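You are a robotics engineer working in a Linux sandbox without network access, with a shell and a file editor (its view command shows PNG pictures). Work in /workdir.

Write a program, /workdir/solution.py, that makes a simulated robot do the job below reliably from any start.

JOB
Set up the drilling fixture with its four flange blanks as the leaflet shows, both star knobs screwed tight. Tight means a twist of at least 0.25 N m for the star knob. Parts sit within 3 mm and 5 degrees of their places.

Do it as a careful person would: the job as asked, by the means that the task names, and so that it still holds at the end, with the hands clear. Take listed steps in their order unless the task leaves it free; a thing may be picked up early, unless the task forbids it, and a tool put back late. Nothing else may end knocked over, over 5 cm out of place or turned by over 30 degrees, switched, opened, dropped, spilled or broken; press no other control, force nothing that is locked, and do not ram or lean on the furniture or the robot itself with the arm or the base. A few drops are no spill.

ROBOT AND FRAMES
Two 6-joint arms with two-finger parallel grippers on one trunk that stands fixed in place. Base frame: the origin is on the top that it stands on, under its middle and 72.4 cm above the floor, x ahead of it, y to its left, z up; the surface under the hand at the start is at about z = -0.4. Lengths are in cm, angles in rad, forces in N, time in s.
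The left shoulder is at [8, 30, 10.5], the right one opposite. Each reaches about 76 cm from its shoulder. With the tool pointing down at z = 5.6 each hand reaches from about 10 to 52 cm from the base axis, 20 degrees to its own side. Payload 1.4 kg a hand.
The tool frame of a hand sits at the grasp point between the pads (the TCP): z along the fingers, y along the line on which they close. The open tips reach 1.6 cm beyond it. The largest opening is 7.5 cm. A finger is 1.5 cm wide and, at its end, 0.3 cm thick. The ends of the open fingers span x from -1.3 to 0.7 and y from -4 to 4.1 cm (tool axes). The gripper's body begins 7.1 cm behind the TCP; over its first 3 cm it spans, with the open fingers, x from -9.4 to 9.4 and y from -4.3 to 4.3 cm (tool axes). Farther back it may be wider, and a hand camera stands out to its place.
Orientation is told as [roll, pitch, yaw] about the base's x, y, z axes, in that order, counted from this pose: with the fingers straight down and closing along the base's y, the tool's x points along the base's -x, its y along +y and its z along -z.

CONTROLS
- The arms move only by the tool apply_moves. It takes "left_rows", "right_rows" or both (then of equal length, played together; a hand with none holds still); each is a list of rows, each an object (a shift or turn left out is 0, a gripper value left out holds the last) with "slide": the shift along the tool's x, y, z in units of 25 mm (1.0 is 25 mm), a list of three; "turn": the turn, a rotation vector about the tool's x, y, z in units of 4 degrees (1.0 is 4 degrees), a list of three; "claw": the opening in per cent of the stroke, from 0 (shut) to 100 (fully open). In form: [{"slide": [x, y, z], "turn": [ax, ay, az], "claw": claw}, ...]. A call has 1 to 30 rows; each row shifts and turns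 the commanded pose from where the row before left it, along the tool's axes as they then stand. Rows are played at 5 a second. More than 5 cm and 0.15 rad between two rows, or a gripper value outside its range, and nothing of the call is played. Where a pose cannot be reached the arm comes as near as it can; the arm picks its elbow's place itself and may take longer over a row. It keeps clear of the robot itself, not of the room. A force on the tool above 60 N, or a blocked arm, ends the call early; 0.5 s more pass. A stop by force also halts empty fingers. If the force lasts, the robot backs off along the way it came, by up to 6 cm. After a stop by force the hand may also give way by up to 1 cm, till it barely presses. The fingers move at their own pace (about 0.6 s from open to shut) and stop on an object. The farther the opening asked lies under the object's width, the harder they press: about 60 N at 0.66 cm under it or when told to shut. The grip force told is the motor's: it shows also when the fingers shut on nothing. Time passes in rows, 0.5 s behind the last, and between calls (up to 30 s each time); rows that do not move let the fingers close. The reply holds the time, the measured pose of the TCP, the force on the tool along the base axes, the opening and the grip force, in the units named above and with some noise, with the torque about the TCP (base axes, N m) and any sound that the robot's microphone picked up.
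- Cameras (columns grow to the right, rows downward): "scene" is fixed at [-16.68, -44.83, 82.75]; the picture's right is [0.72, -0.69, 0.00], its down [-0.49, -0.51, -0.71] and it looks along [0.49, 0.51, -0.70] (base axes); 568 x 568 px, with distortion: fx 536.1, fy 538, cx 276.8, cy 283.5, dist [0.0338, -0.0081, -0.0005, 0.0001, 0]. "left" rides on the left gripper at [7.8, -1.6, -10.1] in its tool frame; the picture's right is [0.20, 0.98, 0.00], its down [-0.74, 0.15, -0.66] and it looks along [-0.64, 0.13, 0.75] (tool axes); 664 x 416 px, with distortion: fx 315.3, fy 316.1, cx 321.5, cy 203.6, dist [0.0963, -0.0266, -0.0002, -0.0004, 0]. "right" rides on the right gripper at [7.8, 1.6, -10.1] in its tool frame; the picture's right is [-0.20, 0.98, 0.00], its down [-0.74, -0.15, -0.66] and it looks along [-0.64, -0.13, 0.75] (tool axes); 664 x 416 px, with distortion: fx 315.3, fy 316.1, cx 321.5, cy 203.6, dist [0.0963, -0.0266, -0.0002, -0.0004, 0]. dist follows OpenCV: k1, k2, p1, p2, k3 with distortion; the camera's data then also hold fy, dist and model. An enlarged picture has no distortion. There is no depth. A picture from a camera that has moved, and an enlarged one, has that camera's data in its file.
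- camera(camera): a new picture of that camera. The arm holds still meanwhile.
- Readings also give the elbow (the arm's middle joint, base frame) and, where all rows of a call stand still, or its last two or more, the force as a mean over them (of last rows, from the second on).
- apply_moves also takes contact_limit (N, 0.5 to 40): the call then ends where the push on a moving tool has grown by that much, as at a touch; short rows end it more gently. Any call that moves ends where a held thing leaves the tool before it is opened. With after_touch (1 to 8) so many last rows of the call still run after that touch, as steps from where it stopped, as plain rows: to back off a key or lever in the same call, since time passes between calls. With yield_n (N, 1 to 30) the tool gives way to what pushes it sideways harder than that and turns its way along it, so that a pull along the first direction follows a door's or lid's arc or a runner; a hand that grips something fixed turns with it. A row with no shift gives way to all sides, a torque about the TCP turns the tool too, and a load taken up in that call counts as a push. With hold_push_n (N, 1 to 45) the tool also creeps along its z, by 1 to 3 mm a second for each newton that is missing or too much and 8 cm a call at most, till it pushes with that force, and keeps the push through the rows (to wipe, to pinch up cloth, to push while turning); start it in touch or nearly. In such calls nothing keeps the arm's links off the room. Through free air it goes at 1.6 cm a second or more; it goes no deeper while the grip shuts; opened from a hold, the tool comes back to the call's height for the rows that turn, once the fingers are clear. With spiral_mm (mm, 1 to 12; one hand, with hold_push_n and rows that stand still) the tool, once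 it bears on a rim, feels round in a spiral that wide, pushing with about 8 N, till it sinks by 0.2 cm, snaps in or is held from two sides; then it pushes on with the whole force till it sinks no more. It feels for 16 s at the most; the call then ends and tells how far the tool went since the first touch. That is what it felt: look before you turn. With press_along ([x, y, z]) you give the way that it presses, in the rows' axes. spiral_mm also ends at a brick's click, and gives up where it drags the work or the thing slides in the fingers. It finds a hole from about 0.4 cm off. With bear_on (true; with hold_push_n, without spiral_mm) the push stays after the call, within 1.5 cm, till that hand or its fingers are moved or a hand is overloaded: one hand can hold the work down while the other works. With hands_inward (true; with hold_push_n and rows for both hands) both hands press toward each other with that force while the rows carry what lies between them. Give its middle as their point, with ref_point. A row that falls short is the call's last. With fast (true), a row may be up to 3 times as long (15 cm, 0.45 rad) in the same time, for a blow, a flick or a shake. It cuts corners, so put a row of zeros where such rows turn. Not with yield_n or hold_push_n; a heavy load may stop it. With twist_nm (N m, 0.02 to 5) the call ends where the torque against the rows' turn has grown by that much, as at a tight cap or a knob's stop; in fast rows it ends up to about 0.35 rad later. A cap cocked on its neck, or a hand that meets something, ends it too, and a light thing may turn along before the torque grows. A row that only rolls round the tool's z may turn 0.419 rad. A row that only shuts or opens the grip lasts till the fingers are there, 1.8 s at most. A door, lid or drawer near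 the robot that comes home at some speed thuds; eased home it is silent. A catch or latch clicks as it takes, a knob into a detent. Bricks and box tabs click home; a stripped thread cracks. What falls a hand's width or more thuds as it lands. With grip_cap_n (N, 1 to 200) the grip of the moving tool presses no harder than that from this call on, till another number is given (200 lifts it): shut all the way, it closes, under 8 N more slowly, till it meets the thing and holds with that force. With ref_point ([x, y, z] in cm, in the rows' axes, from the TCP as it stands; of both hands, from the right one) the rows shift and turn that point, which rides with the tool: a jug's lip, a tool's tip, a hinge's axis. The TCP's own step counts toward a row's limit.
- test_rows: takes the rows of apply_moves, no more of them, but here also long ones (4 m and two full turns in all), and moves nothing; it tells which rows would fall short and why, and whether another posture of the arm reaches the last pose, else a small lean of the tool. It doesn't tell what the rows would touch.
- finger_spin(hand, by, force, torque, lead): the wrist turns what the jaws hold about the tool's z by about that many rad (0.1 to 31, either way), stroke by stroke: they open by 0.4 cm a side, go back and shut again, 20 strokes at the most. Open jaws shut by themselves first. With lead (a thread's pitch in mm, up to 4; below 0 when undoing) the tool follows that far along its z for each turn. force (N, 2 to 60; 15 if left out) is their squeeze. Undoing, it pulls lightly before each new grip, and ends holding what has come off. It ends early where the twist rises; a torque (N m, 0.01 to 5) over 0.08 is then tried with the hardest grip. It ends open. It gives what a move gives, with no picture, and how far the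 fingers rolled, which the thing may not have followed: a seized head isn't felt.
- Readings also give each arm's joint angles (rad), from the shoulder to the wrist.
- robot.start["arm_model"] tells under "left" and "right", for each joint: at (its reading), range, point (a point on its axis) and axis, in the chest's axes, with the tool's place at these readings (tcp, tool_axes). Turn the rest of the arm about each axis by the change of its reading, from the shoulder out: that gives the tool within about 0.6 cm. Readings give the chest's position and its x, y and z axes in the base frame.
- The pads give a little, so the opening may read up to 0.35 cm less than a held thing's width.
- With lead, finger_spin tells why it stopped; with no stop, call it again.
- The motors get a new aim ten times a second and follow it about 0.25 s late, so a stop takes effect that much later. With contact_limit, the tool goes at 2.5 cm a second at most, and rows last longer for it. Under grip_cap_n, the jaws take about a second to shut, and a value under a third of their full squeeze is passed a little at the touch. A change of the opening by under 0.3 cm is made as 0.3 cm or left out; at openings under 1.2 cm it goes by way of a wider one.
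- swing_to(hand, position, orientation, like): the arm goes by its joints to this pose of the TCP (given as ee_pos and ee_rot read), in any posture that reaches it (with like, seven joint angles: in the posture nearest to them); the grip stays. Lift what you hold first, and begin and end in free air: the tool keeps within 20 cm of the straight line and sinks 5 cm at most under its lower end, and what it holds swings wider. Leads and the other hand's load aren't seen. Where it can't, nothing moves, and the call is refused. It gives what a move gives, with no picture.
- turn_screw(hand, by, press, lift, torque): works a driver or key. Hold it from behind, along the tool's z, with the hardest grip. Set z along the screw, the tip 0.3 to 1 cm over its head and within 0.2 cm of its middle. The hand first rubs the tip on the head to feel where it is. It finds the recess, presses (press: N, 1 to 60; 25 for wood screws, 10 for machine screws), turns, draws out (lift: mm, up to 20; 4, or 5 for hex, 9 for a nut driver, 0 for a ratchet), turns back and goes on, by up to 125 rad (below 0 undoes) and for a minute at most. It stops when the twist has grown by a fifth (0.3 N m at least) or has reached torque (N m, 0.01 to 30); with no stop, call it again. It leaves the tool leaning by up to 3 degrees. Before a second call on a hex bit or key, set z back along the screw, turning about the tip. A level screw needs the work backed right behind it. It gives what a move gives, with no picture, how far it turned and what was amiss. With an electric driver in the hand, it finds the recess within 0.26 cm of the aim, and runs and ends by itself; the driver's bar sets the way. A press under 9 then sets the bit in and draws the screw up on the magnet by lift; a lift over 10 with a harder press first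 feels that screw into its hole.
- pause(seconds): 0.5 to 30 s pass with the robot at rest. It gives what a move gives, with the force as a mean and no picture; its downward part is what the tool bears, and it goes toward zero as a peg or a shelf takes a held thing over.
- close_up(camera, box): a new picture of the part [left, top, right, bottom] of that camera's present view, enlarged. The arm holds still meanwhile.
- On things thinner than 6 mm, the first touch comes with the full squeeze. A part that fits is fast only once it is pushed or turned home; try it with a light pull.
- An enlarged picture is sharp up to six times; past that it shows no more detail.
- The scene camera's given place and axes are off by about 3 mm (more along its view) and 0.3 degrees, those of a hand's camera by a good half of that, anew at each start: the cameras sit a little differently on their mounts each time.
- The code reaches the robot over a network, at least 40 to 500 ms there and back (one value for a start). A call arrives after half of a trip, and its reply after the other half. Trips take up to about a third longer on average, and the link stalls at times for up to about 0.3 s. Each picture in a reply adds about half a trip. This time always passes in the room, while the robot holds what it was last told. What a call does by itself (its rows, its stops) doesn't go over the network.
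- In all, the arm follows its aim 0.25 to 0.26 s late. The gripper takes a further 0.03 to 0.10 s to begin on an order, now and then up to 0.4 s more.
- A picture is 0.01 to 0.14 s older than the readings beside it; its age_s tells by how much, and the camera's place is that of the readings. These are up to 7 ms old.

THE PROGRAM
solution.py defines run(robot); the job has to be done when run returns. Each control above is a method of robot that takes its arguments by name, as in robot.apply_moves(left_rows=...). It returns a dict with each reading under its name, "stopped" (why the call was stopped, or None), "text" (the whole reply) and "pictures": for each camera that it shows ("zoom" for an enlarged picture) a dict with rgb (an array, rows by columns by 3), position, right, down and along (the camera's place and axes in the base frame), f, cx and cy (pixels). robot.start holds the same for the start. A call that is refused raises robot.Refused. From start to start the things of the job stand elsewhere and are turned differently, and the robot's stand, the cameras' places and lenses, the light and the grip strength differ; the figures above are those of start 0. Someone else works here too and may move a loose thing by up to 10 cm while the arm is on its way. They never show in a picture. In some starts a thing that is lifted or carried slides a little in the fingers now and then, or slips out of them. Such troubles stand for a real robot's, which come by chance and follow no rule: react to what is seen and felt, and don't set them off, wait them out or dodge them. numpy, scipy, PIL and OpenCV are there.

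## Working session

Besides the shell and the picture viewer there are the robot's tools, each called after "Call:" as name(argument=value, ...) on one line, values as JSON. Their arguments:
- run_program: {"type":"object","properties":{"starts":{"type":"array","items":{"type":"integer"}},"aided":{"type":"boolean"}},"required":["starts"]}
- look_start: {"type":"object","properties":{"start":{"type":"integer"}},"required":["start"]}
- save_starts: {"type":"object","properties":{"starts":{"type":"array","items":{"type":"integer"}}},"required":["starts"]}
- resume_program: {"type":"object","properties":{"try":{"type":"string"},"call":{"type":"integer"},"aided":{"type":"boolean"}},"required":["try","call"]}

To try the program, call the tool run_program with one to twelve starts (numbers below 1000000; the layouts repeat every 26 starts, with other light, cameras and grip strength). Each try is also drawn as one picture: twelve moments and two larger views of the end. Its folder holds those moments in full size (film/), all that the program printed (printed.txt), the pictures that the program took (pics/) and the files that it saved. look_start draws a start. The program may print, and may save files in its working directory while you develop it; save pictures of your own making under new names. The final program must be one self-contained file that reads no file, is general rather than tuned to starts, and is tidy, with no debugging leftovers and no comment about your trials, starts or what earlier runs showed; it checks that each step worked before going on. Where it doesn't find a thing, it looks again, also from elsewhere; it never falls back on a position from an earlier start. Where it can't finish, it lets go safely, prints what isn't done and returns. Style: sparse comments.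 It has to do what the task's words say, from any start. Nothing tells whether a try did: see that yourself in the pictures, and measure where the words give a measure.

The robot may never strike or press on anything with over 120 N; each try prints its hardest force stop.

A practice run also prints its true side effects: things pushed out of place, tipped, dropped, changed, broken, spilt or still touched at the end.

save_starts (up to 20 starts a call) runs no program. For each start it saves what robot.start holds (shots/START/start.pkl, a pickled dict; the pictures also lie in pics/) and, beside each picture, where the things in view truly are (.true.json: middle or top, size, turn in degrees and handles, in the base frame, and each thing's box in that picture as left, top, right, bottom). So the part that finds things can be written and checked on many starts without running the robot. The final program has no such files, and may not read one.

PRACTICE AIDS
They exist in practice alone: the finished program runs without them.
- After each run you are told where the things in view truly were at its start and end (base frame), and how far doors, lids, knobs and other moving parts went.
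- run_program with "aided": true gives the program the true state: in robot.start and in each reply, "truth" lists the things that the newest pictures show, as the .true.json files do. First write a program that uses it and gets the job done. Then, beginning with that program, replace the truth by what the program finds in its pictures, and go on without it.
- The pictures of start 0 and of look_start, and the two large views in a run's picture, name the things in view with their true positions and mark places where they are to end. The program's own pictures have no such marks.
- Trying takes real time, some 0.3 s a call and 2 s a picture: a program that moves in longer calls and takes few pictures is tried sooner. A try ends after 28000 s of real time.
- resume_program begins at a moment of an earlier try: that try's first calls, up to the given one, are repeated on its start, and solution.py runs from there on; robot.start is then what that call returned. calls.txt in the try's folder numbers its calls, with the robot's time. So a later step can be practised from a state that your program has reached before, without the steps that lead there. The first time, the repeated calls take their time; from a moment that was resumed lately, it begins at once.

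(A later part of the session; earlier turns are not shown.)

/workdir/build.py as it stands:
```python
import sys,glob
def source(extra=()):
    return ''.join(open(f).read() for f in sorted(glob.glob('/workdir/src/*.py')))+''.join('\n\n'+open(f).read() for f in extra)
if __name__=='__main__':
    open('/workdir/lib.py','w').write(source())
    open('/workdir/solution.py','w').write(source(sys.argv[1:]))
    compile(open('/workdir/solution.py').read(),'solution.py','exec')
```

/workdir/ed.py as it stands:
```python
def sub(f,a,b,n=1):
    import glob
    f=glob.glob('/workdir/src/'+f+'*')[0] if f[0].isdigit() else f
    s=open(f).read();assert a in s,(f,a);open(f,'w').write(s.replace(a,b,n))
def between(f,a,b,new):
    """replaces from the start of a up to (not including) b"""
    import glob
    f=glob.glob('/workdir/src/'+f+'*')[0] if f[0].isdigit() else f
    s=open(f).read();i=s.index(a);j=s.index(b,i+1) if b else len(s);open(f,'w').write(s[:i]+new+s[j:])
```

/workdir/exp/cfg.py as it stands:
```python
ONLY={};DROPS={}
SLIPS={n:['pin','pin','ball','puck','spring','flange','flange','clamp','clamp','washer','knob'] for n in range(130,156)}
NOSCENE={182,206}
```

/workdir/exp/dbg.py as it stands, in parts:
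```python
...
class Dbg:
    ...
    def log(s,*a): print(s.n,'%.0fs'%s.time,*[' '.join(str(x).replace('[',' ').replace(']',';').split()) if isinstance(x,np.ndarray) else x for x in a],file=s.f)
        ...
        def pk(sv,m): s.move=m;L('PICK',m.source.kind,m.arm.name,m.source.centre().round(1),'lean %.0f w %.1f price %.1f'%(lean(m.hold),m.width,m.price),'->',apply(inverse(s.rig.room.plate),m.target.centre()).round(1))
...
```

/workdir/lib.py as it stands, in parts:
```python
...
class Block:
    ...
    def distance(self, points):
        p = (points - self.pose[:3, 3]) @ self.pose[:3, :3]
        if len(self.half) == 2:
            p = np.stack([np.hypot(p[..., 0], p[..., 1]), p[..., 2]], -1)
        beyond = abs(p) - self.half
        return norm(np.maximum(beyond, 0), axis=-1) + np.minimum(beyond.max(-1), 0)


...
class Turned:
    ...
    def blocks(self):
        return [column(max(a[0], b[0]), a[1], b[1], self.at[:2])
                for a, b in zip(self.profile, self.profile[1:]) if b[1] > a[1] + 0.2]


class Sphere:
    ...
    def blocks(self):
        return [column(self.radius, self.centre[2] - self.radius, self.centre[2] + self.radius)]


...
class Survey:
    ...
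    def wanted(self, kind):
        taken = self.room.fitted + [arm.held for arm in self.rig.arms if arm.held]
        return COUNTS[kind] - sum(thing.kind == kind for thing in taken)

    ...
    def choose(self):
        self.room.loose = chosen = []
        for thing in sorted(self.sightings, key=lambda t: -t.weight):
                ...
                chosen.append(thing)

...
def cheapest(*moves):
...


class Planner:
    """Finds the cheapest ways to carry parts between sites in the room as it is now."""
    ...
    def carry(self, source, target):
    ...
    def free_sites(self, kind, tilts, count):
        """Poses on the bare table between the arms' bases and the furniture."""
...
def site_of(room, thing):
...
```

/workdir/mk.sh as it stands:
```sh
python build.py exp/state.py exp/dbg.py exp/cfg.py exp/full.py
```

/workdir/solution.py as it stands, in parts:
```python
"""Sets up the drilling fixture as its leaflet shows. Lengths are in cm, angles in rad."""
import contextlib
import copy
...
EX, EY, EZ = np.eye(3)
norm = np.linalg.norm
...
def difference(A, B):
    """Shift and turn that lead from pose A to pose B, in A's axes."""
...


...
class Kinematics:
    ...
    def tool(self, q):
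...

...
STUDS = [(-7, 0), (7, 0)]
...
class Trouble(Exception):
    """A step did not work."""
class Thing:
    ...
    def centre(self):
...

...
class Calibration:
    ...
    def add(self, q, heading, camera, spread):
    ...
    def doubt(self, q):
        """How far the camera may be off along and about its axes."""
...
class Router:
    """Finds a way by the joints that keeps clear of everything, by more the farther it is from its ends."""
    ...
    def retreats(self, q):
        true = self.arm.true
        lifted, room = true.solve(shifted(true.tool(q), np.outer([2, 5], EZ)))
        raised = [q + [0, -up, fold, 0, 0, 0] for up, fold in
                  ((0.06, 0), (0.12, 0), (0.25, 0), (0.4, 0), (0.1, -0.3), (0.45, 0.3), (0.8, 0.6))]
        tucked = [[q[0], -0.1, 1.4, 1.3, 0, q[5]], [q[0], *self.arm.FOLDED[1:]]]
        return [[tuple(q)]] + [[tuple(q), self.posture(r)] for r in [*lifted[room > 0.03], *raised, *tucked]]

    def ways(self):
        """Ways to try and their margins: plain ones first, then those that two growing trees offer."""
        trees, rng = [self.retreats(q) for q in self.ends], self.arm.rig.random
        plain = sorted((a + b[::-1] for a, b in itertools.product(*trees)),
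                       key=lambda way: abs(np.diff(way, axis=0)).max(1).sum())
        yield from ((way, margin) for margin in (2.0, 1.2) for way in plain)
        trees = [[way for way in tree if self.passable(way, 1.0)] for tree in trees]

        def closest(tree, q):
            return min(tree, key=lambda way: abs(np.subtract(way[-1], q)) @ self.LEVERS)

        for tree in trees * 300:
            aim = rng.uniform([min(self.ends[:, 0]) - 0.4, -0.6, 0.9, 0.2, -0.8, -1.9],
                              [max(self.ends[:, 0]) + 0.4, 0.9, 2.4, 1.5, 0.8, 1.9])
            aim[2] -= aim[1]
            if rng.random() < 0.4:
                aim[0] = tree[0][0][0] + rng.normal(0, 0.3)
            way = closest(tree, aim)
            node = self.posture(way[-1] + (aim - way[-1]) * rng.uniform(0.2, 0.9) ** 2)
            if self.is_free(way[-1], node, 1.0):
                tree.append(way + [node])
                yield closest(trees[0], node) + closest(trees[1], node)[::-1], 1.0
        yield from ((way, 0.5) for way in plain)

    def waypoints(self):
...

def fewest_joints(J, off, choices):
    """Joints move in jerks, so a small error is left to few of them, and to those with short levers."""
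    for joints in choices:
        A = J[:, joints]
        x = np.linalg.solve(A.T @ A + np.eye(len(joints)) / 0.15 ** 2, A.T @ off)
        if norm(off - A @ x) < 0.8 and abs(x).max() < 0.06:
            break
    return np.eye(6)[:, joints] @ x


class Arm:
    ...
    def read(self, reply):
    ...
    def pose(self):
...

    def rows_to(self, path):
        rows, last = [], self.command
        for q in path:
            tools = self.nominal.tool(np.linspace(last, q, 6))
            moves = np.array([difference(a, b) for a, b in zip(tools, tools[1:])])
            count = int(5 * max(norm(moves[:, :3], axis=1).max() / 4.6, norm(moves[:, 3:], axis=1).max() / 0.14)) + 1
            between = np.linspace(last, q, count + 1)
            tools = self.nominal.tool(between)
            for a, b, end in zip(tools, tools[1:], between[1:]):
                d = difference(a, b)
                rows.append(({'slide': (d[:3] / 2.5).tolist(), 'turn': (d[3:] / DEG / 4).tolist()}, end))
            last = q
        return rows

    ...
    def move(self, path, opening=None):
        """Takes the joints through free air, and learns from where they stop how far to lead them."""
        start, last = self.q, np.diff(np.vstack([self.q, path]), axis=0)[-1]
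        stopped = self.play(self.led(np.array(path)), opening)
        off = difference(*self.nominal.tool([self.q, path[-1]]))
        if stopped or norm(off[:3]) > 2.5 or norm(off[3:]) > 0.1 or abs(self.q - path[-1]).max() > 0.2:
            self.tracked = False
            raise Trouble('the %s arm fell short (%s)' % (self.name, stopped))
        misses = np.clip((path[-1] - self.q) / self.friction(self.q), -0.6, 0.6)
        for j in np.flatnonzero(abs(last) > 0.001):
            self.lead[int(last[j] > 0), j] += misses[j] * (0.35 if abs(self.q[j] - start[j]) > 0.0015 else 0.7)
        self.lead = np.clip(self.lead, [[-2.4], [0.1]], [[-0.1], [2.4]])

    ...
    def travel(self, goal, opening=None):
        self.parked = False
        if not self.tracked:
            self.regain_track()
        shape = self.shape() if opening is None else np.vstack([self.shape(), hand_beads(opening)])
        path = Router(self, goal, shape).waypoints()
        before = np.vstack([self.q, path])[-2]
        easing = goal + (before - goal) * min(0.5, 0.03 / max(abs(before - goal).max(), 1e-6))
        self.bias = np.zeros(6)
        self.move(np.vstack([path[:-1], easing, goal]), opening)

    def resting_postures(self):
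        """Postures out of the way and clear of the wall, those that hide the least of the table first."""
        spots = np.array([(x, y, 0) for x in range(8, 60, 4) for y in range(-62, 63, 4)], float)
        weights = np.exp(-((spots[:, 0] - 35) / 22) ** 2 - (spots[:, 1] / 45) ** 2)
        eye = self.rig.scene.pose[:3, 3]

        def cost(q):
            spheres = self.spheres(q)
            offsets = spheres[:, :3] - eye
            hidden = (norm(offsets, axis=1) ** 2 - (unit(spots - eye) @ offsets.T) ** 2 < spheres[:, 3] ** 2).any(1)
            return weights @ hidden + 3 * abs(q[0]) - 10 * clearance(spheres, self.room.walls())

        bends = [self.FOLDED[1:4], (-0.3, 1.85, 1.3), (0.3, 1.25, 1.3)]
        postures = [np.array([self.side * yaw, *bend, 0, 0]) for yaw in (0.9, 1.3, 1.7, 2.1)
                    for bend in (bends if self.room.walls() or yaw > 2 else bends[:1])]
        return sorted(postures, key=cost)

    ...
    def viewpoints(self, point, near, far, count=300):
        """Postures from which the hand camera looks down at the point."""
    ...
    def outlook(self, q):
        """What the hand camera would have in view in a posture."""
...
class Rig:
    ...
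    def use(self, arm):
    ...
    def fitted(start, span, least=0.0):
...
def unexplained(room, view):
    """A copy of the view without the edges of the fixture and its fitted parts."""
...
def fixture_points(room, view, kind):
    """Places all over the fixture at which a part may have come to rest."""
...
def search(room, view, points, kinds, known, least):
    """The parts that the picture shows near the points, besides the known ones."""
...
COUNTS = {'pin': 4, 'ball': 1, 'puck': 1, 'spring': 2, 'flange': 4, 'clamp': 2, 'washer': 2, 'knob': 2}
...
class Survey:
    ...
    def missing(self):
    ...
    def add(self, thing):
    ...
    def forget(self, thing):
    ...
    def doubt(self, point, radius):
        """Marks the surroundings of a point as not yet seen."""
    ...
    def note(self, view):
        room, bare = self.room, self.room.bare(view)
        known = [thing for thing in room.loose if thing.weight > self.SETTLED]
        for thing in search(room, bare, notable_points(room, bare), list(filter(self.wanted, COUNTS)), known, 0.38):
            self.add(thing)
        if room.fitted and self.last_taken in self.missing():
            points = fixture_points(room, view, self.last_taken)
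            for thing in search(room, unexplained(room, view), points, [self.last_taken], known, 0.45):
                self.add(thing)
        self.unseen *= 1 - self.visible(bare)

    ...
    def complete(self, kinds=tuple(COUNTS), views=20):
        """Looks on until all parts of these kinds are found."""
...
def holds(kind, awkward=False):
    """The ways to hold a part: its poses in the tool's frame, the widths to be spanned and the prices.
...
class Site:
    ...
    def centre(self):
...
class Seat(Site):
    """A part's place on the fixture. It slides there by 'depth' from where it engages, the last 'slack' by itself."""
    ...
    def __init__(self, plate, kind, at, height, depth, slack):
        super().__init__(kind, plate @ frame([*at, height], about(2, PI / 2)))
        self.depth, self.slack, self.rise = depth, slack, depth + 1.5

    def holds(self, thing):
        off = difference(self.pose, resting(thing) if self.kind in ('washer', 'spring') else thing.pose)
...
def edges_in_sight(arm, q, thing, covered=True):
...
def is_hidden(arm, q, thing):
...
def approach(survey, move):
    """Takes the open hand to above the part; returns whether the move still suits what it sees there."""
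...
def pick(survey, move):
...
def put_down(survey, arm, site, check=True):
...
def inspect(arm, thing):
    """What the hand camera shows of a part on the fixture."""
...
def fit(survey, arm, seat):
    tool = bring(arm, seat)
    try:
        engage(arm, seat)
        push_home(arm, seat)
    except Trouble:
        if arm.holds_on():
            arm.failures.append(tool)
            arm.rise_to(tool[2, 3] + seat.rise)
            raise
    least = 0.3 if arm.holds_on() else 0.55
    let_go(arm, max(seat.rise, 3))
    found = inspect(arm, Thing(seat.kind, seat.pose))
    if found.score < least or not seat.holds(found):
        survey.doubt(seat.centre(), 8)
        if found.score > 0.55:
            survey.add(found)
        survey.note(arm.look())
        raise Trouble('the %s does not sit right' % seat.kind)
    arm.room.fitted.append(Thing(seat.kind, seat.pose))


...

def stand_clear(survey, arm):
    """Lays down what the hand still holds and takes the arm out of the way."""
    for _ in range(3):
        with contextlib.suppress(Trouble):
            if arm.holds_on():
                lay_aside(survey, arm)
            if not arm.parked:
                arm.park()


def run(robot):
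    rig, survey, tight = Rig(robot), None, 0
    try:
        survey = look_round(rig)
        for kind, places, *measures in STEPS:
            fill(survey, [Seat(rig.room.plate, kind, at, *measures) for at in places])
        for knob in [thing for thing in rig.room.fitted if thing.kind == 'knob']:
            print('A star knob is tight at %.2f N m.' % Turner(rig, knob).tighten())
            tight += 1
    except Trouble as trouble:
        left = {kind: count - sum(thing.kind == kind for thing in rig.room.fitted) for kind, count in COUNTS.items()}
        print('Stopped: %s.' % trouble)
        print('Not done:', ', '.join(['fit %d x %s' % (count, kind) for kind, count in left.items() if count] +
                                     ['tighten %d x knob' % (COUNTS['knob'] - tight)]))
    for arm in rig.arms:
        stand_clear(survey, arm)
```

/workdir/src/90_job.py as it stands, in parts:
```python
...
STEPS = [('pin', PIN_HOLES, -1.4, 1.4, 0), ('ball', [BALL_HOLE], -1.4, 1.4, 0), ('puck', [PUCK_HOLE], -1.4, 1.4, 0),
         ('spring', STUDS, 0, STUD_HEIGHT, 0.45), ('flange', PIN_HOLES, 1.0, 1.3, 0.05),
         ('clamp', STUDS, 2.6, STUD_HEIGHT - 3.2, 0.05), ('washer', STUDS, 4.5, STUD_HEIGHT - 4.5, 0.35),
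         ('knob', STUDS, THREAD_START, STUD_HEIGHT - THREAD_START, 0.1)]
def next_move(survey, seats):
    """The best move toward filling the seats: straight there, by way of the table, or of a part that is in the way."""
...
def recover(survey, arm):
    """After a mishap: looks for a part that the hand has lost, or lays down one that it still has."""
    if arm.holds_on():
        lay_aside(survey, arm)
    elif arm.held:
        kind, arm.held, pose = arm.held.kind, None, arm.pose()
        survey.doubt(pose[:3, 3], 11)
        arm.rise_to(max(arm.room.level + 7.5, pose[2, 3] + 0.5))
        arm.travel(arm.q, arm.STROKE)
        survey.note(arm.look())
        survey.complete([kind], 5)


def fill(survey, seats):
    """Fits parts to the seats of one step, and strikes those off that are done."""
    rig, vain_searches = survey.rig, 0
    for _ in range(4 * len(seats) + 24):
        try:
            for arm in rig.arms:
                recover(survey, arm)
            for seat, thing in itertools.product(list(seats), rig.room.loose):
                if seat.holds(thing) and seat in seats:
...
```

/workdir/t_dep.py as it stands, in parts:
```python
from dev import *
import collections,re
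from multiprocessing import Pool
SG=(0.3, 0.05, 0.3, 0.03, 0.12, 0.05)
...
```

```bash
cd /workdir && sed -n '/^def at(/,/^def [a-z_]*(/p' dev.py | head -40; grep -n "last_taken\|long_lost" src/*.py exp/full.py exp/state.py; cat exp/full.py; cat ed.py; grep -n "\.move(\|\.travel(" src/60_arm.py src/87_knob.py src/75_survey.py; cat runs/04[346]_*/log.txt | awk '$3=="DONE"{print $4,$5}' | sort -k1,1 -k2,2n | awk '{if($1!=k){k=$1;n=0;printf "\n%s:",k} if(n++<6)printf " %s",$2}'
```

```text
def at(run,n):
    """state at close_up call n: rig, survey, arm that moved last, its view"""
    ks=sorted(int(os.path.basename(f)[1:-4]) for f in glob.glob(f'/workdir/runs/{run}/s[0-9]*.pkl'));k=max([x for x in ks if x<n] or ks[:1])
    S=pickle.load(open(f'/workdir/runs/{run}/s{k}.pkl','rb'));S['start']=pickle.load(open(f'/workdir/runs/{run}/survey.pkl','rb'))['start'];rig,s=load_state(SimpleNamespace(),S)
    for m in pickle.load(open(f'/workdir/runs/{run}/moves.pkl','rb')):
        if m['n']<n: a=rig.arms[m['arm']=='right'];a.heading=np.clip(a.heading+(m['q1']-m['q0'])/.006,-1,1);a.q=m['q1'];a.opening=m.get('open',4.5);a.bias=0*a.bias
    f=pic(run,n)
    if not f: return rig,s,a,None
    v=loadview(f);v.pose=a.pose()@a.calibration.mount
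    return rig,s,a,a.masked(v)
def startrig(d):
src/50_room.py:39:        self.unknown_height, self.long_lost = 6.5, None
src/70_spot.py:56:    turns, cells, sizes = templates(kind, kind == room.long_lost, elevation, 18 if distance < 30 else 70)
src/75_survey.py:22:        self.rig, self.room, self.sightings, self.refuted, self.last_taken = rig, rig.room, [], [], None
src/75_survey.py:95:        if room.fitted and self.last_taken in self.missing():
src/75_survey.py:96:            points = fixture_points(room, view, self.last_taken)
src/75_survey.py:97:            for thing in search(room, unexplained(room, view), points, [self.last_taken], known, 0.45):
src/75_survey.py:135:                    self.unseen, self.room.long_lost = np.maximum(self.unseen, self.likely), self.last_taken
src/85_handle.py:128:        survey.last_taken = thing.kind
job=run
def run(robot):
    cv2.setNumThreads(1);t0=time.time();H=SimpleNamespace(survey=None);init=Rig.__init__
    def made(rig,robot):
        init(rig,robot);H.rig=rig;H.D=D=Dbg(rig,9000,45);D.hook()
        def looked(sv,rig):
            H.survey=sv;room=rig.room;pickle.dump(dump_state(rig,sv),open('survey.pkl','wb'));D.log('SURVEY missing',sv.missing(),'real %.0f'%(time.time()-t0))
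            leaf=[t for t in room.furniture if t.kind=='leaflet'][0];v=rig.overlook(leaf.centre(),24);g=np.mgrid[29.7:0:150j,-21:21:210j]
            a=sample(v.rgb,v.project(apply(leaf.pose,np.dstack([g[1],g[0],0*g[0]]))));v=rig.overlook(room.plate[:3,3],16);g=np.mgrid[0:-2.2:20j,-12.5:12.5:210j]
            b=sample(v.rgb,v.project(apply(room.plate,np.dstack([g[1],0*g[0]-8.5,g[0]]))));cv2.imwrite('leaf.jpg',np.vstack([a,b])[...,::-1])
        D.wrap('look_round',after=looked)
        D.wrap('next_move',lambda *a:pickle.dump(dump_state(rig,H.survey,False),open('s%d.pkl'%D.n,'wb')))
    Rig.__init__=made;N=int(os.getcwd().split('start')[-1].split('_')[0]);rng=np.random.default_rng(N)
    if N in NOSCENE: globals()['find_plate']=lambda rig:None
    if N in ONLY: STEPS[:]=[s for s in STEPS if s[0] in ONLY[N]]
    drops=list(DROPS.get(N,[]));eng=engage
    def dropping(arm,seat):
        if seat.kind in drops:
            drops.remove(seat.kind);arm.glide([shifted(arm.pose(),2*EZ),shifted(arm.pose(),2*EZ+about(2,rng.uniform(0,7))[0]*rng.uniform(1,3.5))]);arm.grip(arm.opening+.8);arm.grip(0);raise Trouble('TEST DROP '+seat.kind)
        eng(arm,seat)
    globals()['engage']=dropping
    slips=list(SLIPS.get(N,[]));pk=pick
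    def slipping(sv,m):
        pk(sv,m);a=m.arm
        if m.source.kind in slips:
            slips.remove(m.source.kind);d=unit((m.target.centre()-a.pose()[:3,3])*[1,1,0])*rng.uniform(1,6)+rng.uniform(2,5)*EZ
            path=a.line([shifted(a.pose(),1.5*EZ)],1);a.play(a.led(path));path=a.line([shifted(a.pose(),d)],1.5)
            if a.clearance(path,a.shape(),a.room.blocks()).min()<.5 or a.solve(shifted(a.pose(),d))[1]<.05: path=[a.q]
            a.play(a.led(path),a.opening+.5);a.tracked or a.regain_track();a.grip(0);raise Trouble('TEST SLIP '+m.source.kind)
    globals()['pick']=slipping
    if N in SLIPS: Turner.tighten=lambda t:0
    try:
        job(robot);cv2.imwrite('end.jpg',H.rig.overlook(H.rig.room.plate[:3,3]+2*EZ,15).rgb[...,::-1])
    except Exception: print(traceback.format_exc())
    if H.survey: pickle.dump(dump_state(H.rig,H.survey),open('state.pkl','wb'))
    pickle.dump(H.D.fits,open('fits.pkl','wb'));pickle.dump(H.D.moves,open('moves.pkl','wb'));T=open('log.txt').read();print('real',round(time.time()-t0),'calls',H.D.n,'troubles',T.count('Trying'),'leant',T.count('leant'),'blocked',T.count('was blocked'))
def sub(f,a,b,n=1):
    import glob
    f=glob.glob('/workdir/src/'+f+'*')[0] if f[0].isdigit() else f
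    s=open(f).read();assert a in s,(f,a);open(f,'w').write(s.replace(a,b,n))
def between(f,a,b,new):
    """replaces from the start of a up to (not including) b"""
    import glob
    f=glob.glob('/workdir/src/'+f+'*')[0] if f[0].isdigit() else f
    s=open(f).read();i=s.index(a);j=s.index(b,i+1) if b else len(s);open(f,'w').write(s[:i]+new+s[j:])
src/60_arm.py:179:            self.move(path)
src/60_arm.py:198:            self.move([self.q + fewest_joints(self.jacobian(now[:3, 3]) / scale[:, None], off, (
src/60_arm.py:216:        self.move(np.vstack([path[:-1], easing, goal]), opening)
src/60_arm.py:239:                self.travel(np.r_[angle, self.FOLDED[1:]])
src/60_arm.py:244:        self.travel(self.rest)
src/60_arm.py:312:                self.travel(choices.pop(int(np.argmax(gains))), self.STROKE)
src/87_knob.py:42:            arm.travel(arm.joints_for(shifted(self.tools(0.0), self.RISE * EZ)), self.OPEN + 1)
src/75_survey.py:126:                arm.travel(q)
src/75_survey.py:186:                        arm.travel(q)

ball: 0.54 0.60 0.63 0.63 0.64 0.64
clamp: 0.78 0.78 0.78 0.78 0.79 0.80
flange: 0.60 0.64 0.64 0.66 0.66 0.66
knob: 0.65 0.70 0.70 0.71 0.72 0.73
pin: 0.67 0.68 0.70 0.70 0.70 0.71
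puck: 0.76 0.78 0.78 0.78 0.79 0.79
spring: 0.47 0.49 0.52 0.54 0.56 0.57
washer: 0.57 0.61 0.63 0.63 0.64 0.64
```

```bash
cd /workdir && cp -r src src_045 && cat > e_new.py <<'E'
from ed import *
# gentle travel
between('60','    def rows_to(self, path):','            between = np.linspace(last, q','''    def span(self, start, end):
        """How many rows of the greatest length lead from one posture to another."""
        tools = self.nominal.tool(np.linspace(start, end, 6))
        moves = np.array([difference(a, b) for a, b in zip(tools, tools[1:])])
        return 5 * max(norm(moves[:, :3], axis=1).max() / 4.6, norm(moves[:, 3:], axis=1).max() / 0.14)

    def rows_to(self, path):
        rows, last = [], self.command
        for q in path:
''')
sub('60','between = np.linspace(last, q, count + 1)','between = np.linspace(last, q, int(self.span(last, q)) + 2)')
between('60','        path = Router(self, goal, shape).waypoints()','    def resting_postures','''        path = [self.q, *Router(self, goal, shape).waypoints()]
        self.bias = np.zeros(6)
        for start, end in zip(path, path[1:]):
            rows = self.span(start, end) / (0.7 if self.held else 0.9)
            stops = np.linspace(start, end, int(rows / 22) + 2)
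            for a, b in zip(stops, stops[1:]):
                self.move(a + np.outer(eased(rows / (len(stops) - 1)), b - a), opening)
                opening = None

''')
sub('60','def fewest_joints(','''def eased(rows):
    """Shares of a way that takes so many rows at full speed; a sudden start or stop would make the soft arm dip."""
    speeds = [0.25, 0.25]
    while sum(speeds) < rows:
        middle = len(speeds) // 2
        speeds.insert(middle, min(0.25 * (middle + 1), 1))
    return np.cumsum(speeds) / sum(speeds)


def fewest_joints(''')
sub('58','''        plain = sorted((a + b[::-1] for a, b in itertools.product(*trees)),
                       key=lambda way: abs(np.diff(way, axis=0)).max(1).sum())
''','''        plain = sorted((a + b[::-1] for a, b in itertools.product(*trees)), key=self.price)
''')
sub('58','    def ways(self):','''    def price(self, way):
        """Short ways are best, and with a part in the hand low ones."""
        height = self.arm.true.tool(np.array(way))[:, 2, 3].max() if self.arm.held else 0
        return abs(np.diff(way, axis=0)).max(1).sum() + 0.08 * height

    def ways(self):''')
sub('58','np.outer([2, 5], EZ)','np.outer([2, 5, 8], EZ)')
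# survey
sub('50','self.long_lost = 6.5, None','self.long_lost = 6.5, set()')
sub('70','kind == room.long_lost','kind in room.long_lost')
sub('75','self.last_taken = rig, rig.room, [], [], None','self.handled = rig, rig.room, [], [], set()')
between('75','        if room.fitted and self.last_taken','        self.unseen *= 1','''        for kind in self.missing():
            if room.fitted and kind in self.handled:
                points = fixture_points(room, view, kind)
                for thing in search(room, unexplained(room, view), points, [kind], known, 0.45):
                    self.add(thing)
''')
sub('75','np.maximum(self.unseen, self.likely), self.last_taken','np.maximum(self.unseen, self.likely), self.handled & set(kinds)')
sub('85','survey.last_taken = thing.kind','survey.handled.add(thing.kind)')
# seats and their parts
sub('85','''depth, slack, depth + 1.5
''','''depth, slack, depth + 1.5
        self.at, self.part = tuple(at), Thing(kind, self.pose)
''')
sub('85','''    found = inspect(arm, Thing(seat.kind, seat.pose))
''','''    found = inspect(arm, seat.part)
''')
sub('85','''        survey.doubt(seat.centre(), 8)
''','''        arm.room.disturbed = True
        survey.doubt(seat.centre(), 8)
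''')
sub('85','''    arm.room.fitted.append(Thing(seat.kind, seat.pose))
''','''    arm.room.fitted.append(seat.part)


def is_gone(rig, part):
    """Whether several clear views of a fitted part's place fail to show it."""
    eyes = []
    for arm in sorted(rig.arms, key=lambda arm: arm.parked):
        postures = arm.viewpoints(part.centre(), 16, 24)[:50]
        edges = np.array([edges_in_sight(arm, q, part) for q in postures])
        for q in sorted(postures[edges > 0.8 * edges.max(initial=0)], key=lambda q: abs(q - arm.q).max()):
            eye = arm.outlook(q).pose[:3, 3]
            if len(eyes) < 3 and all(norm(eye - other) > 6 for other in eyes) and not is_hidden(arm, q, part):
                with contextlib.suppress(Trouble):
                    rig.use(arm)
                    arm.travel(q)
                    if inspect(arm, part).score > 0.42:
                        return False
                    eyes.append(eye)
    return len(eyes) > 1
''')
sub('50','self.unknown_height, self.long_lost = 6.5, set()','self.unknown_height, self.long_lost, self.disturbed = 6.5, set(), False')
sub('90','''        survey.doubt(pose[:3, 3], 11)
''','''        arm.room.disturbed |= norm((pose - arm.room.plate)[:2, 3]) < 24
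        survey.doubt(pose[:3, 3], 11)
''')
between('90','def fill(survey, seats):','def stand_clear' if 'def stand_clear' in open('src/90_job.py').read() else '','''def check_fitted(survey, seats):
    """Strikes off the parts that have been knocked from their seats; those on studs or under others stay put."""
    room = survey.room
    uppermost = {seat.at: seat.part for seat in seats if seat.part in room.fitted}
    for at, part in uppermost.items():
        if (at not in STUDS or part.kind == 'knob') and is_gone(survey.rig, part):
            print('The %s has left its seat.' % part.kind)
            room.fitted.remove(part)
            survey.doubt(part.centre(), 18)
            survey.complete([part.kind], 5)
    room.disturbed = False


def advance(survey, seats):
    """Makes one move toward filling the open seats of a step."""
    for seat, thing in itertools.product(seats, survey.room.loose):
        if seat.holds(thing):
            survey.room.fitted.append(seat.part)
            survey.forget(thing)
            return
    move = next_move(survey, seats)
    move.arm.failures.append(move.tool)
    if approach(survey, move):
        pick(survey, move)
        if move.target in seats:
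            fit(survey, move.arm, move.target)
        else:
            put_down(survey, move.arm, move.target)
    move.arm.failures.pop()


def assemble(survey):
    """Fits the parts in the leaflet's order, and looks the fixture over after mishaps and at the end."""
    room, attempts, vain_searches = survey.room, collections.Counter(), collections.Counter()
    seats = [Seat(room.plate, kind, at, *measures) for kind, places, *measures in STEPS for at in places]

    def open_seats():
        empty = [seat for seat in seats if seat.part not in room.fitted]
        return [seat for seat in empty if seat.kind == empty[0].kind]

    while step := open_seats():
        kind = step[0].kind
        attempts[kind] += 1
        if attempts[kind] > 4 * COUNTS[kind] + 26 or vain_searches[kind] > 8:
            raise Trouble('a %s could not be fitted' % kind)
        try:
            for arm in survey.rig.arms:
                recover(survey, arm)
            if room.disturbed:
                check_fitted(survey, seats)
                continue
            if not any(thing.kind == kind and thing.weight > survey.SURE for thing in room.loose):
                vain_searches[kind] += not survey.complete([kind])
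            advance(survey, step)
            if not open_seats():
                check_fitted(survey, seats)
        except Trouble as trouble:
            print('Trying again:', trouble)


''')
between('95','        for kind, places, *measures in STEPS:','        for knob in','        assemble(survey)\n')
sub('10','import contextlib','import collections\nimport contextlib')
sub('60',"(self.name, stopped))\n        misses","(self.name, stopped or 'out of reach'))\n        misses")
E
python e_new.py; tail -c 200 src/90_job.py | cat -A | tail -5; python build.py && python lint.py; grep -n "^STUDS\|^PIN_HOLES\|STUDS =\|BALL_HOLE" src/3*.py; cat exp/state.py; grep -n -B3 -A3 "^def stand_clear" solution.py; sed -n '/def turn_folded/,/def viewpoints/p' solution.py
```

```text
                check_fitted(survey, seats)$
        except Trouble as trouble:$
            print('Trying again:', trouble)$
$
$
once ['run']
attr never read set()
edges unused {'eye'}
src/35_parts.py:34:PIN_HOLES = [(x, y) for x in (-7, 7) for y in (4.5, -4.5)]
src/35_parts.py:35:BALL_HOLE, PUCK_HOLE = (0, -4.5), (0, 4.5)
src/35_parts.py:36:HOLES = PIN_HOLES + [BALL_HOLE, PUCK_HOLE]
src/35_parts.py:37:STUDS = [(-7, 0), (7, 0)]
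import pickle, time, os, traceback
KIND={'locating pin':'pin','flange blank':'flange','tooling ball':'ball','brass setting puck':'puck','lift spring':'spring','bridge clamp':'clamp','thick washer':'washer','star knob':'knob'}
def dump_state(rig,survey,full=True):
    room=rig.room;th=lambda t:{k:v for k,v in vars(t).items() if k not in('solid','seat')}
    return dict(start=dict(rig.robot.start) if full else None,level=room.level,origin=room.origin,plate=room.plate,furn=[(t.kind,t.pose,[b[0] for b in BOARDS].index(t.solid) if t.kind=='board' else None) for t in room.furniture],
      fitted=[th(t) for t in room.fitted],sightings=[th(t) for t in survey.sightings],unseen=survey.unseen,
      arms=[dict(cal={k:v for k,v in vars(a.calibration).items() if k not in('nominal','kinematics')},held=a.held and th(a.held),**{k:getattr(a,k) for k in('q','heading','command','lead','bias','rest','parked','opening','tracked','failures')}) for a in rig.arms])
def load_state(robot,S):
    robot.start=S['start'];rig=Rig(robot);room=rig.room
    def th(d):
        t=Thing(d['kind'],d['pose']);vars(t).update(d);return t
    room.level,room.origin,room.plate,room.unknown_height=S['level'],S['origin'],S['plate'],0
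    room.furniture=[Thing(k,p,BOARDS[b][0] if k=='board' else dict(plate=PLATE,stud=STUD,leaflet=LEAFLET)[k]) for k,p,b in S['furn']]
    room.fitted=[th(d) for d in S['fitted']]
    for a,d in zip(rig.arms,S['arms']):
        d=dict(dict(tracked=True),**d);vars(a.calibration).update(d.pop('cal'));upgrade(a.calibration);h=d.pop('held');a.held=h and th(h);d.pop('lead') if abs(d['lead']).max()<.1 else 0;vars(a).update(d)
    s=Survey(rig);s.sightings=[th(d) for d in S['sightings']];s.unseen=S['unseen']
    for t in s.sightings:
        if t.kind=='knob' and 'failures' not in S['arms'][0]: t.pose=t.pose@frame(R=about(2,PI/8))
    s.choose()
    return rig,s

def upgrade(c):
    if len(c.values)==33:
        n=Calibration(c.nominal,c.given_mount);n.prior[:33,:33]=c.prior;n.expected[:33]=c.expected;c.prior,c.expected,c.values=n.prior,n.expected,np.r_[c.values,0,0];c.kinematics.base=c.nominal.base+c.values[:3];c.update();c.update()
    c.kinematics.base=c.nominal.base+c.values[:3];c.kinematics.tilt=rot([*c.values[33:],0])
2616-
2617-
2618-
2619:def stand_clear(survey, arm):
2620-    """Lays down what the hand still holds and takes the arm out of the way."""
2621-    for _ in range(3):
2622-        with contextlib.suppress(Trouble):
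    def turn_folded(self, yaw):
        """Turns the arm on its base while it is folded, which keeps it off a wall that is not yet known."""
        if abs(yaw - self.q[0]) > 0.2:
            for angle in (self.q[0], yaw):
                self.travel(np.r_[angle, self.FOLDED[1:]])

    def park(self):
        if not self.calibration.sightings:
            self.turn_folded(self.rest[0])
        self.travel(self.rest)
        self.parked = True

    def viewpoints(self, point, near, far, count=300):
```

```bash
cd /workdir && cat > e_new2.py <<'E'
from ed import *
sub('85','self.at, self.part = tuple(at), Thing(kind, self.pose)','self.part = Thing(kind, self.pose)')
between('90','def check_fitted(','            print(','''def check_fitted(survey):
    """Strikes off the parts that have been knocked from their seats; those round a stud or under others stay put."""
    room = survey.room
    for part in [thing for thing in room.fitted if thing.kind not in ('spring', 'clamp', 'washer')]:
        others = [block for thing in room.fitted if thing is not part for block in thing.blocks()]
        if all(block.distance(part.centre() + 2 * EZ) > 0.5 for block in others) and is_gone(survey.rig, part):
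''')
sub('90','check_fitted(survey, seats)','check_fitted(survey)',5)
s=open('src/90_job.py').read().rstrip('\n')+'\n';open('src/90_job.py','w').write(s)
sub('exp/full.py',"    if N in SLIPS: Turner","""    knocks=list(KNOCK.get(N,[]));ft=fit
    def knocking(sv,arm,seat):
        ft(sv,arm,seat);room=sv.room
        if N in AUDIT and not sv.wanted(seat.kind): room.disturbed=True
        if knocks and knocks[0][0]==seat.kind:
            kind=knocks.pop(0)[1];others=[b for t in room.fitted if t.kind!=kind for b in t.blocks()]
            parts=[t for t in room.fitted if t.kind==kind and all(b.distance(t.centre()+2*EZ)>.5 for b in others)];part=parts[rng.integers(len(parts))]
            H.D.log('TEST KNOCK',kind);room.fitted.remove(part);t=Thing(kind,part.pose);t.quality,t.eye=.6,np.zeros(3);sv.add(t)
            P=Planner(sv.rig);src=site_of(room,t);m=cheapest(*(P.carry(src,x) for x in P.free_sites(kind,[0],12)))
            approach(sv,m);pk(sv,m);put_down(sv,m.arm,m.target)
            sv.sightings=[x for x in sv.sightings if x.kind!=kind or norm(x.centre()-m.target.centre())>4];room.fitted.append(part);sv.choose();room.disturbed=seat.kind not in('washer','knob');H.D.log('TEST KNOCKED')
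    globals()['fit']=knocking
    if N in SLIPS or N in KNOCK or N in AUDIT: Turner""")
open('exp/cfg.py','w').write('''ONLY={};DROPS={333:['flange','clamp','clamp'],334:['puck','clamp','knob']}
SLIPS={};NOSCENE={336}
KNOCK={325:[('spring','pin'),('clamp','flange'),('washer','puck')],326:[('flange','pin'),('clamp','puck'),('knob','ball')],327:[('flange','ball'),('knob','puck')],328:[('puck','pin'),('clamp','ball'),('washer','puck')]}
AUDIT={329,330,331}
''')
E
python e_new2.py; python build.py && python lint.py; ./mk.sh
python - <<'E'
from dev import *
for r in (0,.3,1,3,10,21.99): print(r,len(eased(r)),(np.diff(eased(r),prepend=0)*r).round(2)[:6])
E
```

```text
once ['run']
attr never read set()
edges unused {'eye'}
0 2 [0. 0.]
0.3 2 [0.15 0.15]
1 3 [0.25 0.5  0.25]
3 6 [0.25 0.5  0.75 0.75 0.5  0.25]
10 13 [0.25 0.5  0.75 1.   1.   1.  ]
21.99 25 [0.25 0.5  0.75 1.   1.   1.  ]
```

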